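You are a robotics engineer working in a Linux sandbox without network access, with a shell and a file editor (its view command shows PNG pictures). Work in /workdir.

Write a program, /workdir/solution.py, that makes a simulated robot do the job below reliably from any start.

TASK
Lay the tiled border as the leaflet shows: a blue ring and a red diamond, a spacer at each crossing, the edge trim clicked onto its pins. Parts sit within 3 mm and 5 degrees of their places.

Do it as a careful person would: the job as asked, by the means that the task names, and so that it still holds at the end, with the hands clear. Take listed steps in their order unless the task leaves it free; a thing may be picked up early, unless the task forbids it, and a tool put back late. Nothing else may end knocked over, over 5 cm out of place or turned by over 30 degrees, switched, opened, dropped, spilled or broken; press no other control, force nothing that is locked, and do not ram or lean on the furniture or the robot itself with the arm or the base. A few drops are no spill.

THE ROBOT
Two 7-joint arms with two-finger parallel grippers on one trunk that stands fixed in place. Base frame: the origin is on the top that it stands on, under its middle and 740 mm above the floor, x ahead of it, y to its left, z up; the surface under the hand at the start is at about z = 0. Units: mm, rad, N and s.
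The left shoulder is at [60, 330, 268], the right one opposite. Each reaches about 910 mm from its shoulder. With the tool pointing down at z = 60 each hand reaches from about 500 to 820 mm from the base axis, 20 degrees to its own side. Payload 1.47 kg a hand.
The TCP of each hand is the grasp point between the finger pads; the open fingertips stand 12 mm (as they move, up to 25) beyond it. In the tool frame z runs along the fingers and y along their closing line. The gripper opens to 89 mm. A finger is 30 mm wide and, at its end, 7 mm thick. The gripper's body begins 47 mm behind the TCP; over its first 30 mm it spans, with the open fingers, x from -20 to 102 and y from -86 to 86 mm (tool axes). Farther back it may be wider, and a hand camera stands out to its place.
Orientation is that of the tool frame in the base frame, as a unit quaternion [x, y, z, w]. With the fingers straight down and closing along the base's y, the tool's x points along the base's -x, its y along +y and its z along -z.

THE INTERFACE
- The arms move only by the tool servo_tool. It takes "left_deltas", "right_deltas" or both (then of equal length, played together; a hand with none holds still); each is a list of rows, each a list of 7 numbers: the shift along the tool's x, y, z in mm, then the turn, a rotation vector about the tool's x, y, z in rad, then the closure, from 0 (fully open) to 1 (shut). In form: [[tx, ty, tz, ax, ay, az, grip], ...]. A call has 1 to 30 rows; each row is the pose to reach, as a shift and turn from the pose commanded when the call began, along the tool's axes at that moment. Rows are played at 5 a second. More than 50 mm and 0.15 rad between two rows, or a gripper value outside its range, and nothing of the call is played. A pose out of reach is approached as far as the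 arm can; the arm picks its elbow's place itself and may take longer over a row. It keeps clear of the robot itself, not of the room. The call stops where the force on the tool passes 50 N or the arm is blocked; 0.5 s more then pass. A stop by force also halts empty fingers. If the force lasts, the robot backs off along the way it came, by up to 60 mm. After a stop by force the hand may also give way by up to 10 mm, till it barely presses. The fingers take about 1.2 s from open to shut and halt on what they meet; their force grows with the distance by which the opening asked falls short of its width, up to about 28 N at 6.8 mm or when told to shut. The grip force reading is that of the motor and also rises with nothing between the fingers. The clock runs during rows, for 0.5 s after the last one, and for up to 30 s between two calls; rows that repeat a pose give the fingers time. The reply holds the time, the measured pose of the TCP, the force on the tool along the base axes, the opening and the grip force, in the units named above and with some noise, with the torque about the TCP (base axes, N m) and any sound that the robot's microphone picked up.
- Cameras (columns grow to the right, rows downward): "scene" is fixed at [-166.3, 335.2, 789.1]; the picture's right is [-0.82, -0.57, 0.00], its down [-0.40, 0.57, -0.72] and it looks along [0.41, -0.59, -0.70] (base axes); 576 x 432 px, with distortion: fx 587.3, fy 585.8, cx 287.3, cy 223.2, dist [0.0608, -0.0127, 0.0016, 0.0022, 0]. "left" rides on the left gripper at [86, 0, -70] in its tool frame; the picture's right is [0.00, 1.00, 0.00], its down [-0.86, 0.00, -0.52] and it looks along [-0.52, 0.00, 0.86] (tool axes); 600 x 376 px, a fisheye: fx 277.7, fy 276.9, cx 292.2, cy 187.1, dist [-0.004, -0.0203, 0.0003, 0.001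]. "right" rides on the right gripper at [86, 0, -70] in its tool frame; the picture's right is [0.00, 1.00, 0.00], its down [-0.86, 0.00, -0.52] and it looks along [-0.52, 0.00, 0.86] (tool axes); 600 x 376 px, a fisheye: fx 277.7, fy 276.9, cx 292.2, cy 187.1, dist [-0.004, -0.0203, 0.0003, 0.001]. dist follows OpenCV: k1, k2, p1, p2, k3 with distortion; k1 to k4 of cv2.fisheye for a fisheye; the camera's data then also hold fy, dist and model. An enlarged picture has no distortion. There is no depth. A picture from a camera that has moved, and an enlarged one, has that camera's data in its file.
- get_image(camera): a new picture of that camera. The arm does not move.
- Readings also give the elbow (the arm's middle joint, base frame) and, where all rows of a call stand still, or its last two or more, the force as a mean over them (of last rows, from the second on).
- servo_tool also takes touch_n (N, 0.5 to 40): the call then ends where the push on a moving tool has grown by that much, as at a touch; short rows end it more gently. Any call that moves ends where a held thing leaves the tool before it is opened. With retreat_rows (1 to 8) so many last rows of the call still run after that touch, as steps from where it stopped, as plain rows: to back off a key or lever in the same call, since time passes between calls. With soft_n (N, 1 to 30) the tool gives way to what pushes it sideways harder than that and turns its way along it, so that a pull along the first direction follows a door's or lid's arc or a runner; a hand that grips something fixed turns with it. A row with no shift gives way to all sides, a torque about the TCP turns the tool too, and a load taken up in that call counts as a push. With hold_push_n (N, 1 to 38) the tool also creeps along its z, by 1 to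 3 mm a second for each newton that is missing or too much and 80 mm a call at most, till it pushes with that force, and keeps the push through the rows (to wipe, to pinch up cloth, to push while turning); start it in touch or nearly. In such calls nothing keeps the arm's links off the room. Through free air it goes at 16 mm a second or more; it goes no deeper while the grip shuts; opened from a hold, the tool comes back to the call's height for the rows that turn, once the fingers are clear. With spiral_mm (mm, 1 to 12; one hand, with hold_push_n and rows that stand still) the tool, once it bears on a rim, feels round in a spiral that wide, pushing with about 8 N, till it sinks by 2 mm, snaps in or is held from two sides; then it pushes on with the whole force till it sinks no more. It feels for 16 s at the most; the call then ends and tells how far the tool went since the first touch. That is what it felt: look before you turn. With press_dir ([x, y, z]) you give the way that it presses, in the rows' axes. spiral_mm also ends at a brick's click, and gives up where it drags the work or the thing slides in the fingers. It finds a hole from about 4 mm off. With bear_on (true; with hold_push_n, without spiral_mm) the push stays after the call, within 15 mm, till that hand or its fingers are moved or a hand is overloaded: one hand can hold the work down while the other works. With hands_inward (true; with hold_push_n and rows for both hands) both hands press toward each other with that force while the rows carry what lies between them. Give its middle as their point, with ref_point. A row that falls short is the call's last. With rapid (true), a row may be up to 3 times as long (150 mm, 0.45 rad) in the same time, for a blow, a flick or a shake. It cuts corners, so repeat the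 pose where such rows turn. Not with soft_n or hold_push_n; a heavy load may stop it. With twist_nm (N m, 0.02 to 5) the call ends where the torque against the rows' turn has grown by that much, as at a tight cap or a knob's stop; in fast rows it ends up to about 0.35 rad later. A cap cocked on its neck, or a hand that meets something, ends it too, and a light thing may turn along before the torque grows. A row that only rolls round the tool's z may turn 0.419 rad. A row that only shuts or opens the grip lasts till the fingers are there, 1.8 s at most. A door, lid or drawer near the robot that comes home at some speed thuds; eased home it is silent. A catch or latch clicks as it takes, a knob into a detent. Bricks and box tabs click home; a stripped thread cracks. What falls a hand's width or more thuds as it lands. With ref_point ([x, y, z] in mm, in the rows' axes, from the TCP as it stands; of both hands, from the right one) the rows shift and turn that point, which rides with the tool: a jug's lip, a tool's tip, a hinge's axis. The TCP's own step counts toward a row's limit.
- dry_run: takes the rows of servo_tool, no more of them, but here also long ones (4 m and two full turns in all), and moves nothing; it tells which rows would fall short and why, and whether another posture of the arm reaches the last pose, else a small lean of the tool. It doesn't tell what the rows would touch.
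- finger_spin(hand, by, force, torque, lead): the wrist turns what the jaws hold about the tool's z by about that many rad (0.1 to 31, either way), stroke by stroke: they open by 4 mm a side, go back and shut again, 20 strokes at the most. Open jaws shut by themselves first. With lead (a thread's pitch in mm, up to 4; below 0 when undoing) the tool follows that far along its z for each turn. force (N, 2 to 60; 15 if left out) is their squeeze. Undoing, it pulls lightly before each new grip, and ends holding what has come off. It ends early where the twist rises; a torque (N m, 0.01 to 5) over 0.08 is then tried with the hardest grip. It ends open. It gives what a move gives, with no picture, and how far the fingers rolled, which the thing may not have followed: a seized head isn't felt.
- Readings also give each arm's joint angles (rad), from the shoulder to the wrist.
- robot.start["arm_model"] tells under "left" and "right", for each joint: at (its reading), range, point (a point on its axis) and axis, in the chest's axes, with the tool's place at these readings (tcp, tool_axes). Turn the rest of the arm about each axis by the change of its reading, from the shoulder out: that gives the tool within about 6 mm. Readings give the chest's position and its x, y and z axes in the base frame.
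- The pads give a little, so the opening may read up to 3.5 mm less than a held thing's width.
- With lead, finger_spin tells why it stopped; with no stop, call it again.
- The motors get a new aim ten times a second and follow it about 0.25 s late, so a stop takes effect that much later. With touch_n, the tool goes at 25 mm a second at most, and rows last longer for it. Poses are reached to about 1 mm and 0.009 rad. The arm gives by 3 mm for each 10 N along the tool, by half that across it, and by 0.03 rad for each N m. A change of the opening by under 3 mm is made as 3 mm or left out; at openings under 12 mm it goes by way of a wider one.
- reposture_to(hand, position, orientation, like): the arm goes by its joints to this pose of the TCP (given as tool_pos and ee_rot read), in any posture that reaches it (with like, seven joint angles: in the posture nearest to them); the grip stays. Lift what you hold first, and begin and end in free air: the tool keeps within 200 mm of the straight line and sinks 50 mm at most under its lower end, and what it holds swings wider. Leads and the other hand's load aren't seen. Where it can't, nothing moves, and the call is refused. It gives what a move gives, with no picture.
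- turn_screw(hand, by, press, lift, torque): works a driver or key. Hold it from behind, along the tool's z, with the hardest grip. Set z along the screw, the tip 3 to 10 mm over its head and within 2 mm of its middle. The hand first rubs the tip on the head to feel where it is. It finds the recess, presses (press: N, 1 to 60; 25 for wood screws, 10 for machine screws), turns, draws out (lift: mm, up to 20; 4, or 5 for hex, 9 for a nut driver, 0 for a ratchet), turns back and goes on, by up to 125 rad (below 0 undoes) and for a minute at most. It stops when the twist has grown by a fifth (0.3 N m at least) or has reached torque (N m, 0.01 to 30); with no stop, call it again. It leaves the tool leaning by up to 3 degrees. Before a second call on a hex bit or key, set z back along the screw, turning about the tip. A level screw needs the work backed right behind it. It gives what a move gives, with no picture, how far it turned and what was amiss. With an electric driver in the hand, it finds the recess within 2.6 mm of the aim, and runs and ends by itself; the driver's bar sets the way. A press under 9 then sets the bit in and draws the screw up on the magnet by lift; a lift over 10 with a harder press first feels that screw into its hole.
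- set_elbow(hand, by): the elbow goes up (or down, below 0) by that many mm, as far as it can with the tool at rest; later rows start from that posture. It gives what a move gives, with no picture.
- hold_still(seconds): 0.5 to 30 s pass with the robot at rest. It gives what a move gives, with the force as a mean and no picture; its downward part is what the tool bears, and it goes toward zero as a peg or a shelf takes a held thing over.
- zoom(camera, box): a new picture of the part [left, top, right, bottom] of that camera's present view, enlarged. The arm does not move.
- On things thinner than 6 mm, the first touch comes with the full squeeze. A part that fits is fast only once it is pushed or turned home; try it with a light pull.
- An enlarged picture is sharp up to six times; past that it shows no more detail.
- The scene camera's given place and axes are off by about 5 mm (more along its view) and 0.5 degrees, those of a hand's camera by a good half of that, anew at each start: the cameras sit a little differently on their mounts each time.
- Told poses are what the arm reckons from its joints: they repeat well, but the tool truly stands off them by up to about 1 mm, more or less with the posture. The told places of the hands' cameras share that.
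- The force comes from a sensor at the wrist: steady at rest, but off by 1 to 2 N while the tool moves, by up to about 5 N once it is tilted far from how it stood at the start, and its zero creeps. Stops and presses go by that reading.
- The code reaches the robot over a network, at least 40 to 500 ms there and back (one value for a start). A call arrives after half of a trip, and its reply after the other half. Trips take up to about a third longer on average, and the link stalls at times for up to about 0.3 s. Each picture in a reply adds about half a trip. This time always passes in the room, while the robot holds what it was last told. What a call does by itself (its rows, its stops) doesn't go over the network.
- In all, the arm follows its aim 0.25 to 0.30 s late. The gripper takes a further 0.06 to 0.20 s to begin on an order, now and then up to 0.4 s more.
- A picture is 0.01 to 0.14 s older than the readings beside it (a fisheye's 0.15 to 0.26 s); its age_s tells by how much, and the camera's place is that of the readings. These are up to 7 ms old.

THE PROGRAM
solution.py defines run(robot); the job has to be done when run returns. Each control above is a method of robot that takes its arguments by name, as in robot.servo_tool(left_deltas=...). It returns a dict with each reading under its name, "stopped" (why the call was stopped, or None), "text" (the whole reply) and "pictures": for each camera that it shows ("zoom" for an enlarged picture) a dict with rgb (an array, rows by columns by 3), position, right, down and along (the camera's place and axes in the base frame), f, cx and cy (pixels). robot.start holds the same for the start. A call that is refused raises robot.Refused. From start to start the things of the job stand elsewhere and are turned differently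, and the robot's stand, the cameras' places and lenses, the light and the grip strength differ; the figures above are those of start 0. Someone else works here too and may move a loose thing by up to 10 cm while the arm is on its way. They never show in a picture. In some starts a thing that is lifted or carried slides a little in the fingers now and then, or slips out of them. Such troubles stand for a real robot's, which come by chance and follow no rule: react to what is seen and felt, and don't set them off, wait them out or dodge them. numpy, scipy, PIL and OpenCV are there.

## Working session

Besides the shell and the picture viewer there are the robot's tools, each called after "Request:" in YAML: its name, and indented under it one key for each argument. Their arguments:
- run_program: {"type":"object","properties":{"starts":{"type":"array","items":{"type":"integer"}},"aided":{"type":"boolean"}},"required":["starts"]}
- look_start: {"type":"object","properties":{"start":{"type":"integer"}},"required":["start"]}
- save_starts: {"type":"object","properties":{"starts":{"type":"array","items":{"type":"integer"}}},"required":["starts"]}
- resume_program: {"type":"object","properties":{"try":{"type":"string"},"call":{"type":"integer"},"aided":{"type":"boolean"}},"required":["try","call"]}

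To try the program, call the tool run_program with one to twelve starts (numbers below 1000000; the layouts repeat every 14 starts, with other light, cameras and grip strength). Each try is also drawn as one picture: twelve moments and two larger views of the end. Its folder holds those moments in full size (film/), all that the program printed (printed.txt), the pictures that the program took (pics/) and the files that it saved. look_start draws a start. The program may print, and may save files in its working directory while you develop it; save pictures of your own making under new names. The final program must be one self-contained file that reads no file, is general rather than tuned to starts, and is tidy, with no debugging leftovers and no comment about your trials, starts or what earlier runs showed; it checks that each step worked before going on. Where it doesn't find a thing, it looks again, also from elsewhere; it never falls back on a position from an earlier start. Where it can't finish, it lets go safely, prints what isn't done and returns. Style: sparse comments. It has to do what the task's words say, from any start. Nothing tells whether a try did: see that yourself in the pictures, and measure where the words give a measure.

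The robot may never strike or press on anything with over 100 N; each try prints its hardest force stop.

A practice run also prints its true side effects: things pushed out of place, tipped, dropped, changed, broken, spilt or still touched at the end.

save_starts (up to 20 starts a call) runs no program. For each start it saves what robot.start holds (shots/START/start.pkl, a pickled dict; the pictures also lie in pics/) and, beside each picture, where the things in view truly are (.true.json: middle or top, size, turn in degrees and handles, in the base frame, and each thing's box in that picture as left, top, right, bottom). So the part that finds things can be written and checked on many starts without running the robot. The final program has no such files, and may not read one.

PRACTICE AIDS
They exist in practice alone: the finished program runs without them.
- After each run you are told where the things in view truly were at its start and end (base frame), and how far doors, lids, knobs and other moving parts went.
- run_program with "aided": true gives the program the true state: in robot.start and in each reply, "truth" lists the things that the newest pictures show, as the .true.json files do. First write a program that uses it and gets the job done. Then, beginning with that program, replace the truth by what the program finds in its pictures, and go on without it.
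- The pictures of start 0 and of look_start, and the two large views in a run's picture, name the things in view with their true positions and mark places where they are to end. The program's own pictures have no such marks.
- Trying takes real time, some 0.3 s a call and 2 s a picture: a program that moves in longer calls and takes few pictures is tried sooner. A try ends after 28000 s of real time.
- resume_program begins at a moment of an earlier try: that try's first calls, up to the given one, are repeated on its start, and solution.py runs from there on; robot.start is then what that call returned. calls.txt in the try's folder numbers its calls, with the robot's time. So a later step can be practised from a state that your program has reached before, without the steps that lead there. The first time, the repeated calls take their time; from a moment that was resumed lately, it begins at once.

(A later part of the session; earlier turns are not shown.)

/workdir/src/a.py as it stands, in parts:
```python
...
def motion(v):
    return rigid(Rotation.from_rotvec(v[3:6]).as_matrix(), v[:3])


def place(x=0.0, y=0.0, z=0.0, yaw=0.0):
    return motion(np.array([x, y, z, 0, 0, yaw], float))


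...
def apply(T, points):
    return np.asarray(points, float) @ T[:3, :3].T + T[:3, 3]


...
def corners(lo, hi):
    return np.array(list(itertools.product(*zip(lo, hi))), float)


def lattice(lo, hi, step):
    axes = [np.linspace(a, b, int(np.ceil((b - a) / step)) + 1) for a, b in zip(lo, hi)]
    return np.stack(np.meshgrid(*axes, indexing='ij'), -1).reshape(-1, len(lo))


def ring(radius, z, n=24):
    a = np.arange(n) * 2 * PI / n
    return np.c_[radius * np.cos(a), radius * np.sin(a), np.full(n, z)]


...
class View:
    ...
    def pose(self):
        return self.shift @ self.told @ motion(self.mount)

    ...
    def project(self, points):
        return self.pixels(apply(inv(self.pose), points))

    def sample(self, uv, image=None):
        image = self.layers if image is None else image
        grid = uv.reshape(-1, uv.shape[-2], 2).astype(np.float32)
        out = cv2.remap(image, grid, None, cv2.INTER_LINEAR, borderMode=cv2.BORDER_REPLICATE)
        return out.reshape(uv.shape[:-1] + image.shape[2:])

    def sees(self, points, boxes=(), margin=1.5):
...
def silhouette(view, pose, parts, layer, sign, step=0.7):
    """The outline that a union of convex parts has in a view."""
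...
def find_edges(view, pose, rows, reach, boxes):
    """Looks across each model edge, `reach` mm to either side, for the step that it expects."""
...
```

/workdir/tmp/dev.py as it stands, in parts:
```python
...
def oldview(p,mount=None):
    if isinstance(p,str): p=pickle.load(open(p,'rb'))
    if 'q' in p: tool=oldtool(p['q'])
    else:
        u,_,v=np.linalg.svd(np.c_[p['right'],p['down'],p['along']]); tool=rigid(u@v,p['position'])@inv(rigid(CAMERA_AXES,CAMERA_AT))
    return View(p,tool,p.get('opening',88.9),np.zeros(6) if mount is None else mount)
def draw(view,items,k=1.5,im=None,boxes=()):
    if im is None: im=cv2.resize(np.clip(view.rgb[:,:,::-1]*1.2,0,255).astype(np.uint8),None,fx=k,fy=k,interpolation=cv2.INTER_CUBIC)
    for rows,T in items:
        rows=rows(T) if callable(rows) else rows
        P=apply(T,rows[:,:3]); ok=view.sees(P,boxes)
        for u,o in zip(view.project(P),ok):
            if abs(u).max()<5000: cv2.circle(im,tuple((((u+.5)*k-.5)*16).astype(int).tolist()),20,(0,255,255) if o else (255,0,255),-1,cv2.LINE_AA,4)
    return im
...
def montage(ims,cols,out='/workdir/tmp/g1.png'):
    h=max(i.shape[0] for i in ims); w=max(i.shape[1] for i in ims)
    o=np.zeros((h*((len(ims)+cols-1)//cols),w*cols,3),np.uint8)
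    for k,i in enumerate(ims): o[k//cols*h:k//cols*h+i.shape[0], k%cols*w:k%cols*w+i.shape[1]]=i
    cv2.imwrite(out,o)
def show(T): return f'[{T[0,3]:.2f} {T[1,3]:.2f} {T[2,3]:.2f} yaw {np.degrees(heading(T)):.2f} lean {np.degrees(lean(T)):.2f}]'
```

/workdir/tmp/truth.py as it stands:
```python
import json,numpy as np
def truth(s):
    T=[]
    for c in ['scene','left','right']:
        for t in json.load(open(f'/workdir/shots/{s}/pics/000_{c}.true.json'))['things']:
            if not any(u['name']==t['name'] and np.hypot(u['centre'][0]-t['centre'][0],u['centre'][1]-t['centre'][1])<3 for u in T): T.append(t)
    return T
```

View /workdir/tmp/g1.png

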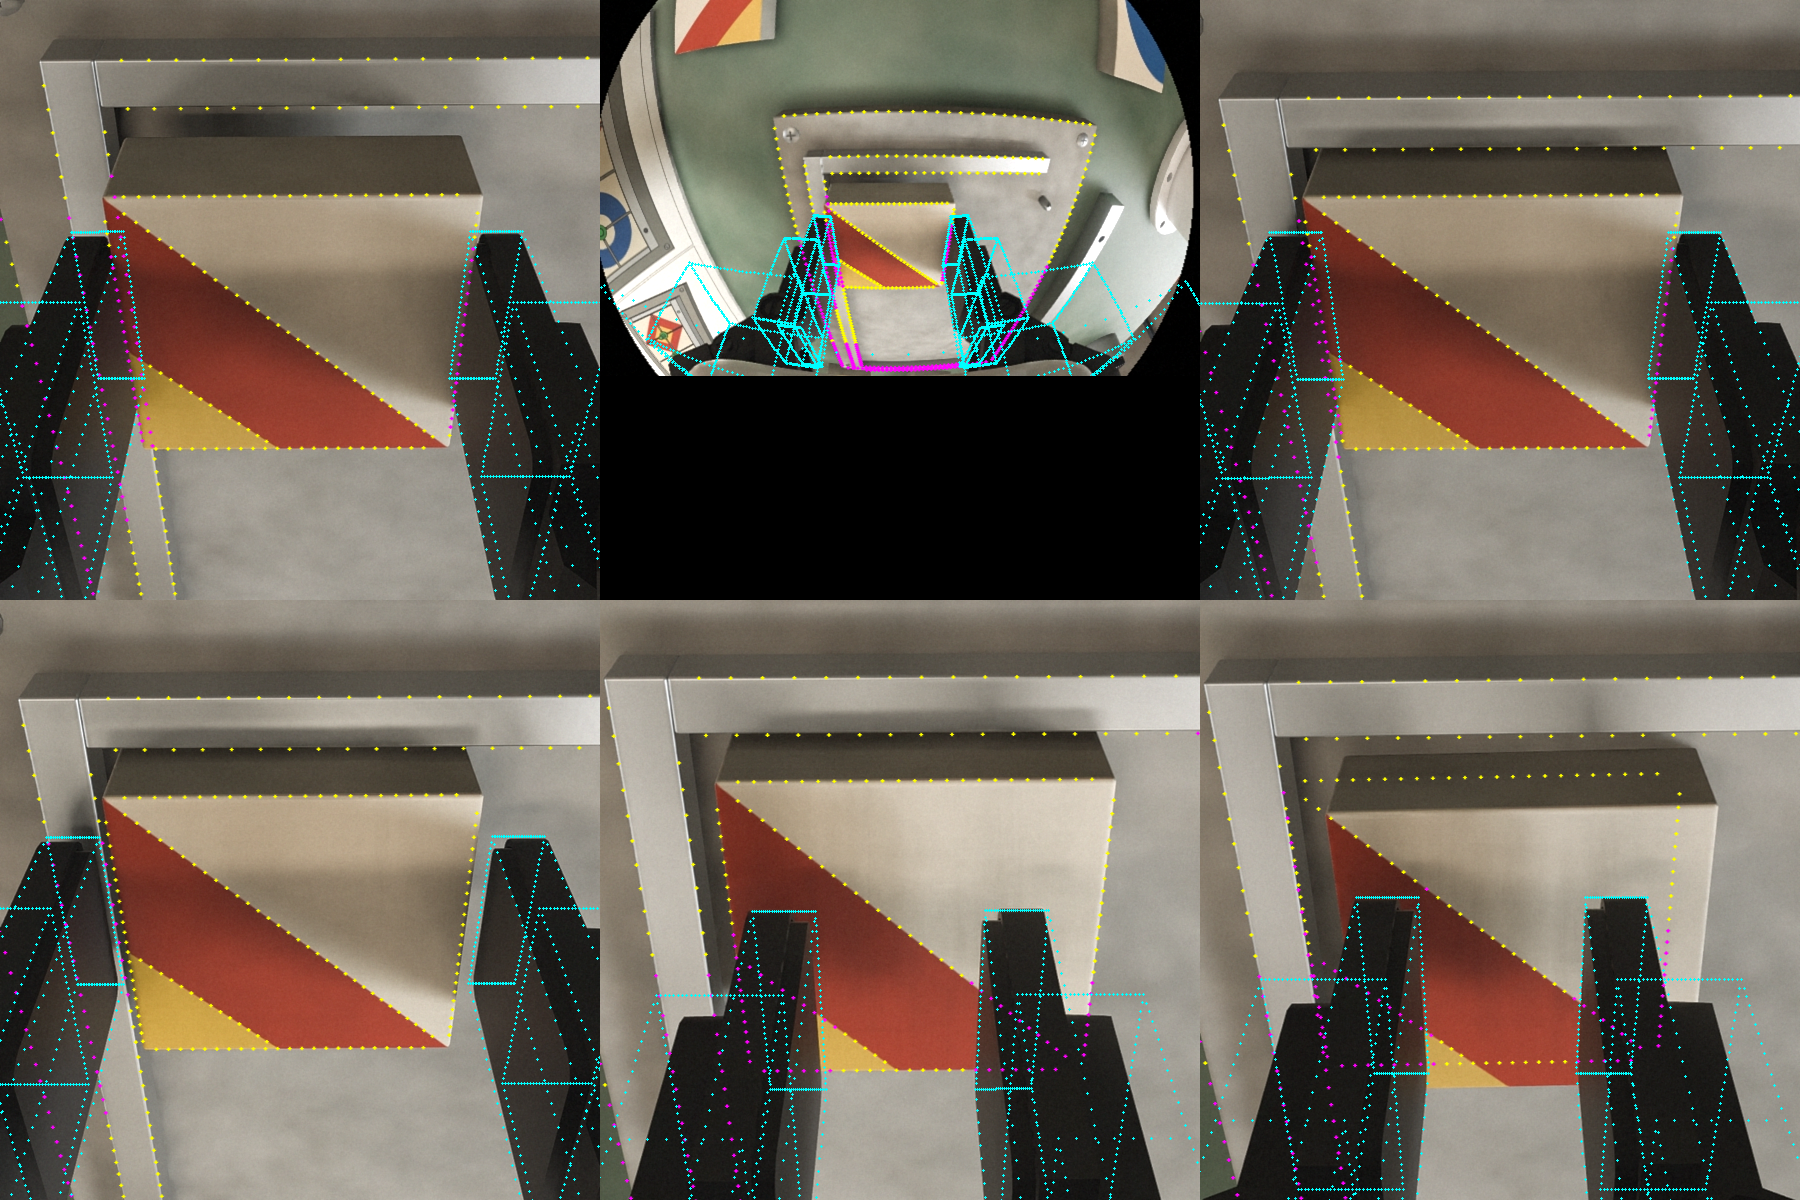

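```bash
cd /workdir; cat > tmp/t2.py <<'E'
exec(open('/workdir/tmp/dev.py').read())
XY=np.stack(np.meshgrid(np.arange(0,720,2.),np.arange(-760,300,2.),indexing='ij'),-1)
def lvl(z): return np.dstack([XY,np.full(XY.shape[:2],z)])
ims=[]
for s in range(14,28):
    V=pickle.load(open(glob.glob(f'runs/00[78]_start{s}/views.pkl')[0],'rb'))
    best=np.full(XY.shape[:2],-1.); meds=[]
    for n,p in V.items():
        v=oldview(p)
        l=np.log(cv2.GaussianBlur(v.rgb.astype('f'),(0,0),1.0)+6)
        g=l[...,1]-(l[...,0]+l[...,2])/2
        g2=l[...,1]-np.maximum(l[...,0],l[...,2])
        P=lvl(0); ok=v.sees(P,margin=4); m=v.sample(v.project(P),g2)
        near=ok&(np.linalg.norm(P-v.pose[:3,3],axis=-1)<450)
        meds.append(np.percentile(m[near],70))
        best=np.where(ok,np.maximum(best,m/meds[-1]),best)
    print(s,np.array(meds))
    ims.append(cv2.applyColorMap(np.clip((best+.5)*100,0,255).astype(np.uint8),cv2.COLORMAP_TURBO)[::-1,::-1])
montage(ims[:12],3)
E
time python3 tmp/t2.py
```

```text
14 [0.04 0.04 0.04 0.04 0.05 0.06 0.05]
15 [0.07 0.08 0.08 0.08 0.09 0.09 0.08]
16 [-0.    0.04  0.04  0.04  0.01  0.01  0.01]
17 [0.05 0.06 0.06 0.06 0.06 0.07 0.06]
18 [0.08 0.08 0.08 0.08 0.09 0.09 0.09]
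19 [0.03 0.1  0.1  0.11 0.04 0.04 0.04]
20 [0.04 0.08 0.08 0.07 0.04 0.04 0.03]
21 [0.08 0.09 0.08 0.09 0.08 0.09 0.08]
22 [0.07 0.1  0.1  0.11 0.08 0.08 0.08]
23 [0.04 0.07 0.07 0.07 0.05 0.05 0.05]
24 [0.   0.03 0.04 0.04 0.02 0.03 0.03]
25 [0.03 0.04 0.04 0.04 0.05 0.05 0.05]
26 [0.01 0.03 0.03 0.03 0.02 0.02 0.01]
27 [0.08 0.09 0.09 0.09 0.08 0.09 0.08]
real	0m19.754s
user	0m18.917s
sys	0m0.864s
```

View /workdir/tmp/g1.png

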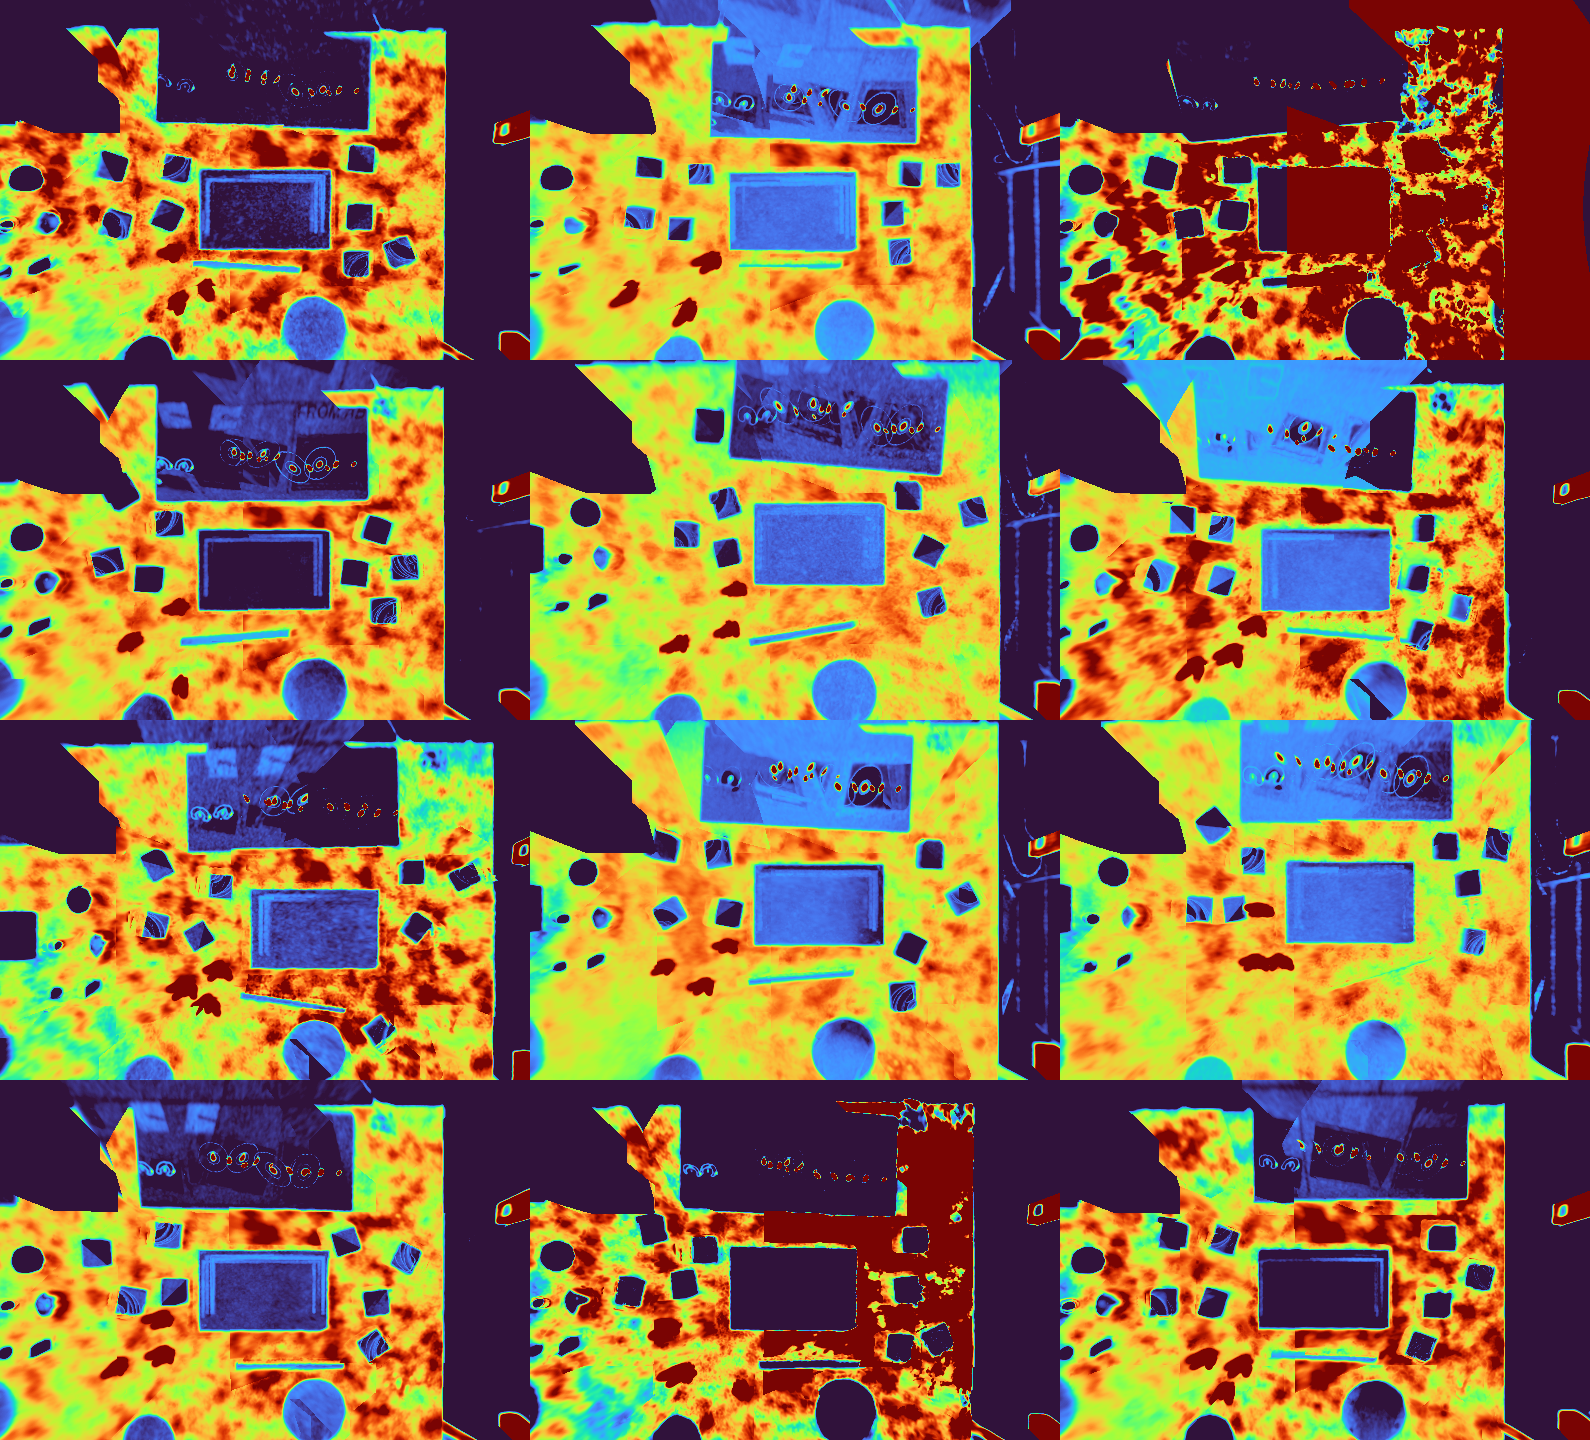

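```bash
cd /workdir; cat > tmp/t3.py <<'E'
exec(open('/workdir/tmp/dev.py').read())
def tint(v):
    r,g,b=cv2.split(np.log(cv2.GaussianBlur(v.rgb.astype('f'),(0,0),1.0)+6)); return cv2.merge([g-r,g-b])
P=np.c_[lattice((100,-560),(450,150),8)]; P=np.c_[P,P[:,0]*0]
for s in range(14,28):
    V=pickle.load(open(glob.glob(f'runs/00[78]_start{s}/views.pkl')[0],'rb')); T=truth(s)
    for side,ns in (('R','ABDC'),('L','EGF')):
        vs=[oldview(V[n]) for n in ns]
        def get(P): return np.vstack([v.sample(v.project(P),tint(v))[v.sees(P,margin=4)] for v in vs])
        c=get(P); g=c.sum(1); ref=np.median(c[g>np.median(g)],0)
        for _ in range(5): ref=np.median(c[np.linalg.norm(c-ref,axis=1)<0.06],0)
        d=c[np.linalg.norm(c-ref,axis=1)<0.08]-ref
        def at(name,off,z):
            Q=np.array([apply(place(*t['centre'][:2],0,np.radians(t['yaw'])),[*off,z]) for t in T if name in t['name']]); 
            c=get(Q); return np.median(c,0)-ref if len(c) else np.zeros(2)
        bx=np.array([[320,-240,12.]])
        print(s,side,'ref',ref,'sd',d.std(0),'board',np.median(get(bx),0)-ref,'trim',at('trim',(0,0),16),'sp',at('spacer',(0,0),11),'blue',at('blue cem',(0,0),16),'red',[at('red cem',(a,b),16) for a,b in ((-18,-18),(5,5),(19,19))][1] if s>14 else [at('red cem',(a,b),16) for a,b in ((-18,-18),(18,-18),(-18,18),(19,19))])
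E
python3 tmp/t3.py; grep -n "s0\|s1\|'s'" runs/004_start0/solution.py | head -5; python3 -c "
import pickle
for k in range(7):
    p=pickle.load(open(f'runs/004_start0/s{k}.pkl','rb'));print(p['position'],p['along'],p['f'])
p=pickle.load(open(f'runs/010_start0/sp_h.pkl','rb'));print(p['q'])"
```

```text
14 R ref [0.06 0.13] sd [0.02 0.02] board [-0.09 -0.09] trim [-0.05 -0.09] sp [0.33 0.28] blue [ 0.35 -0.5 ] red [array([-0.08, -0.09], dtype=float32), array([-0.25, -0.06], dtype=float32), array([-0.24, -0.07], dtype=float32), array([-0.2 ,  0.13], dtype=float32)]
14 L ref [0.04 0.16] sd [0.02 0.02] board [-0.1 -0.1] trim [-0.09 -0.12] sp [0.48 0.42] blue [ 0.32 -0.51] red [array([-0.09, -0.09], dtype=float32), array([-0.23, -0.04], dtype=float32), array([-0.26, -0.06], dtype=float32), array([-0.25,  0.19], dtype=float32)]
15 R ref [0.09 0.15] sd [0.02 0.01] board [-0.11 -0.1 ] trim [-0.08 -0.14] sp [0.46 0.39] blue [ 0.42 -0.55] red [-0.81  0.07]
15 L ref [0.08 0.15] sd [0.02 0.01] board [-0.12 -0.09] trim [-0.1  -0.11] sp [0.59 0.5 ] blue [ 0.37 -0.54] red [-0.88  0.1 ]
16 R ref [0.01 0.18] sd [0.02 0.02] board [-0.09 -0.11] trim [-0.06 -0.15] sp [0.5  0.42] blue [ 0.42 -0.55] red [-0.85  0.09]
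16 L ref [0.04 0.18] sd [0.02 0.02] board [-0.11 -0.1 ] trim [-0.07 -0.13] sp [0.54 0.47] blue [ 0.4  -0.56] red [-0.88  0.11]
17 R ref [0.07 0.21] sd [0.02 0.02] board [-0.11 -0.11] trim [-0.08 -0.16] sp [0.46 0.39] blue [ 0.4  -0.57] red [-0.88  0.1 ]
17 L ref [0.06 0.2 ] sd [0.02 0.02] board [-0.12 -0.1 ] trim [-0.09 -0.12] sp [0.52 0.43] blue [ 0.38 -0.55] red [-0.91  0.12]
18 R ref [0.09 0.11] sd [0.02 0.01] board [-0.11 -0.1 ] trim [-0.09 -0.11] sp [0.48 0.42] blue [ 0.39 -0.53] red [-0.88  0.09]
18 L ref [0.08 0.11] sd [0.02 0.01] board [-0.11 -0.09] trim [-0.08 -0.09] sp [0.44 0.39] blue [ 0.33 -0.5 ] red [-0.83  0.08]
19 R ref [0.05 0.18] sd [0.02 0.02] board [-0.1  -0.11] trim [-0.08 -0.15] sp [0.41 0.3 ] blue [ 0.42 -0.55] red [-0.95  0.13]
19 L ref [0.1  0.16] sd [0.02 0.02] board [-0.12 -0.09] trim [-0.1  -0.11] sp [0.56 0.46] blue [ 0.23 -0.45] red [-0.92  0.14]
20 R ref [0.05 0.16] sd [0.02 0.02] board [-0.1 -0.1] trim [-0.06 -0.11] sp [0.3  0.27] blue [ 0.31 -0.49] red [-0.73  0.05]
20 L ref [0.08 0.17] sd [0.02 0.02] board [-0.11 -0.1 ] trim [-0.09 -0.11] sp [0.57 0.49] blue [ 0.31 -0.51] red [-0.8   0.07]
21 R ref [0.09 0.13] sd [0.02 0.03] board [-0.11 -0.11] trim [-0.09 -0.12] sp [0.62 0.49] blue [ 0.45 -0.55] red [-0.88  0.09]
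21 L ref [0.09 0.11] sd [0.02 0.03] board [-0.12 -0.09] trim [-0.1 -0.1] sp [0.59 0.48] blue [ 0.4  -0.53] red [-0.94  0.12]
22 R ref [0.08 0.17] sd [0.02 0.03] board [-0.1  -0.12] trim [-0.1  -0.13] sp [0.36 0.28] blue [ 0.34 -0.53] red [-0.92  0.16]
22 L ref [0.1  0.17] sd [0.02 0.02] board [-0.12 -0.1 ] trim [-0.11 -0.08] sp [0.44 0.39] blue [ 0.4  -0.56] red [-0.92  0.11]
23 R ref [0.05 0.16] sd [0.02 0.02] board [-0.08 -0.1 ] trim [-0.07 -0.13] sp [0.48 0.45] blue [ 0.27 -0.46] red [-0.62  0.  ]
23 L ref [0.07 0.17] sd [0.02 0.02] board [-0.09 -0.11] trim [-0.06 -0.1 ] sp [0.56 0.5 ] blue [ 0.29 -0.49] red [-0.7   0.02]
24 R ref [0.03 0.2 ] sd [0.02 0.02] board [-0.09 -0.12] trim [-0.06 -0.16] sp [0.36 0.3 ] blue [ 0.35 -0.54] red [-0.83  0.1 ]
24 L ref [0.04 0.21] sd [0.02 0.02] board [-0.11 -0.1 ] trim [-0.08 -0.1 ] sp [0.45 0.37] blue [ 0.34 -0.55] red [-0.62 -0.01]
25 R ref [0.06 0.16] sd [0.02 0.02] board [-0.09 -0.11] trim [-0.06 -0.14] sp [0.33 0.24] blue [ 0.38 -0.54] red [-0.89  0.1 ]
25 L ref [0.04 0.19] sd [0.02 0.02] board [-0.11 -0.11] trim [-0.09 -0.13] sp [0.57 0.46] blue [ 0.37 -0.55] red [-0.82  0.07]
26 R ref [0.02 0.16] sd [0.02 0.02] board [-0.1  -0.11] trim [-0.07 -0.14] sp [0.47 0.41] blue [ 0.34 -0.52] red [-0.78  0.07]
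26 L ref [0.03 0.17] sd [0.02 0.02] board [-0.1 -0.1] trim [-0.09 -0.09] sp [0.5  0.43] blue [ 0.32 -0.53] red [-0.78  0.07]
27 R ref [0.09 0.16] sd [0.02 0.02] board [-0.1  -0.12] trim [-0.08 -0.15] sp [0.57 0.47] blue [ 0.39 -0.56] red [-0.92  0.12]
27 L ref [0.09 0.16] sd [0.02 0.02] board [-0.12 -0.1 ] trim [-0.1  -0.11] sp [0.55 0.45] blue [ 0.41 -0.56] red [-0.93  0.13]
81:    view('s0', [215, -47, 80], -1.57, 0, [215, -47, 12], 18)
82:    view('s1', [215, -77, 80], -1.57, 0, [215, -47, 12], 18)
[214.7  38.8 149.6] [-0.0012 -0.5156 -0.8569] 1971.8
[214.2   8.7 149.1] [ 0.0037 -0.5159 -0.8567] 1837.6
[214.9 -33.6 149.8] [-0.0016 -0.5166 -0.8562] 1625.9
[148.7  80.8  76. ] [ 0.4249 -0.8296 -0.3622] 1762.0
[148.7  80.8  76. ] [ 0.4249 -0.8296 -0.3622] 2046.6
[142.6  87.9  77.1] [ 0.0024 -0.9294 -0.369 ] 2238.2
[142.6  87.9  77.1] [ 0.0024 -0.9294 -0.369 ] 1934.9
[ 2.11800000e+02 -5.38000000e+01  7.51000000e+01  4.40139111e+00
 -2.35650351e-03 -3.23269072e-03]
```

```bash
cd /workdir; cat > tmp/t4.py <<'E'
exec(open('/workdir/tmp/dev.py').read())
from scipy.optimize import least_squares
M,BB=pickle.load(open('tmp/cal10.pkl','rb'))
V=[oldview(f'runs/004_start0/s{k}.pkl',M['left']) for k in (0,1,2,4,6)]
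def parts(d):
    L,w,h,r,t,rs,zs,rc,top=d
    return [corners((-L,-w,0),(L,w,h)),corners((-w,-L,0),(w,L,h)),np.vstack([ring(r,h),ring(r,t)]),np.vstack([ring(rs,t),ring(rs,zs),ring(rc,top)])]
d=np.array([11,1.2,9,8.75,11,5,24,4,25.])
T0=place(215,-47,0,np.radians(-63))
Ts=[fit(v,lambda T:silhouette(v,T,parts(d),GREEN,-1),T0,[2,2,1,.01,.01,.1],[3,2,1,.5,.4]) for v in V]
for T,s in Ts: print(show(T),s)
Ts=[T for T,s in Ts]
# dims by chamfer to found edge points
pts=[]
for v,T in zip(V,Ts):
    r,n,uv,s=find_edges(v,T,silhouette(v,T,parts(d),GREEN,-1,.3),.6,()); pts.append(uv[s>.5])
def res(x):
    o=[]
    for k,(v,T,uv) in enumerate(zip(V,Ts,pts)):
        T=T@motion(x[9+6*k:15+6*k]*[1,1,1,.01,.01,.01]); H=[cv2.convexHull(v.project(apply(T,p)).astype('f')*16) for p in parts(x[:9])]
        o+=[max(cv2.pointPolygonTest(h,(float(a*16),float(b*16)),True) for h in H)/16 for a,b in uv]
    return np.r_[o,x[9:]*5]
x=least_squares(lambda x:res(x-10),np.r_[d,np.zeros(30)]+10,diff_step=1e-3,loss='soft_l1',max_nfev=15).x-10
print(x[:9]);print(x[9:].reshape(-1,6))
montage([draw(v,[(silhouette(v,T@motion(x[9+6*k:15+6*k]*[1,1,1,.01,.01,.01]),parts(x[:9]),GREEN,-1),T@motion(x[9+6*k:15+6*k]*[1,1,1,.01,.01,.01]))],2)[150:1000,250:1100] for k,(v,T) in enumerate(zip(V,Ts)) if k in (0,3)],2)
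E
python3 tmp/t4.py
```

```text
[215.17 -48.66 -1.10 yaw -62.90 lean 0.28] 0.7007874015748031
[215.26 -48.44 -0.70 yaw -63.25 lean 0.25] 0.48031496062992124
[214.89 -48.12 0.12 yaw -63.32 lean 0.55] 0.5314685314685315
[215.00 -47.00 0.00 yaw -63.00 lean 0.00] 0.0
[215.00 -47.00 0.00 yaw -63.00 lean 0.00] 0.0
[10.94  1.06  8.86  9.06 10.6   5.05 24.03  3.36 25.36]
[[-0.38  0.17  0.4   0.01  0.02 -0.22]
 [ 0.   -0.05 -0.33  0.46  0.05  0.33]
 [-0.13  0.08 -0.54  0.86 -0.28  0.57]
 [ 0.    0.    0.    0.    0.    0.  ]
 [ 0.    0.    0.    0.    0.    0.  ]]
```

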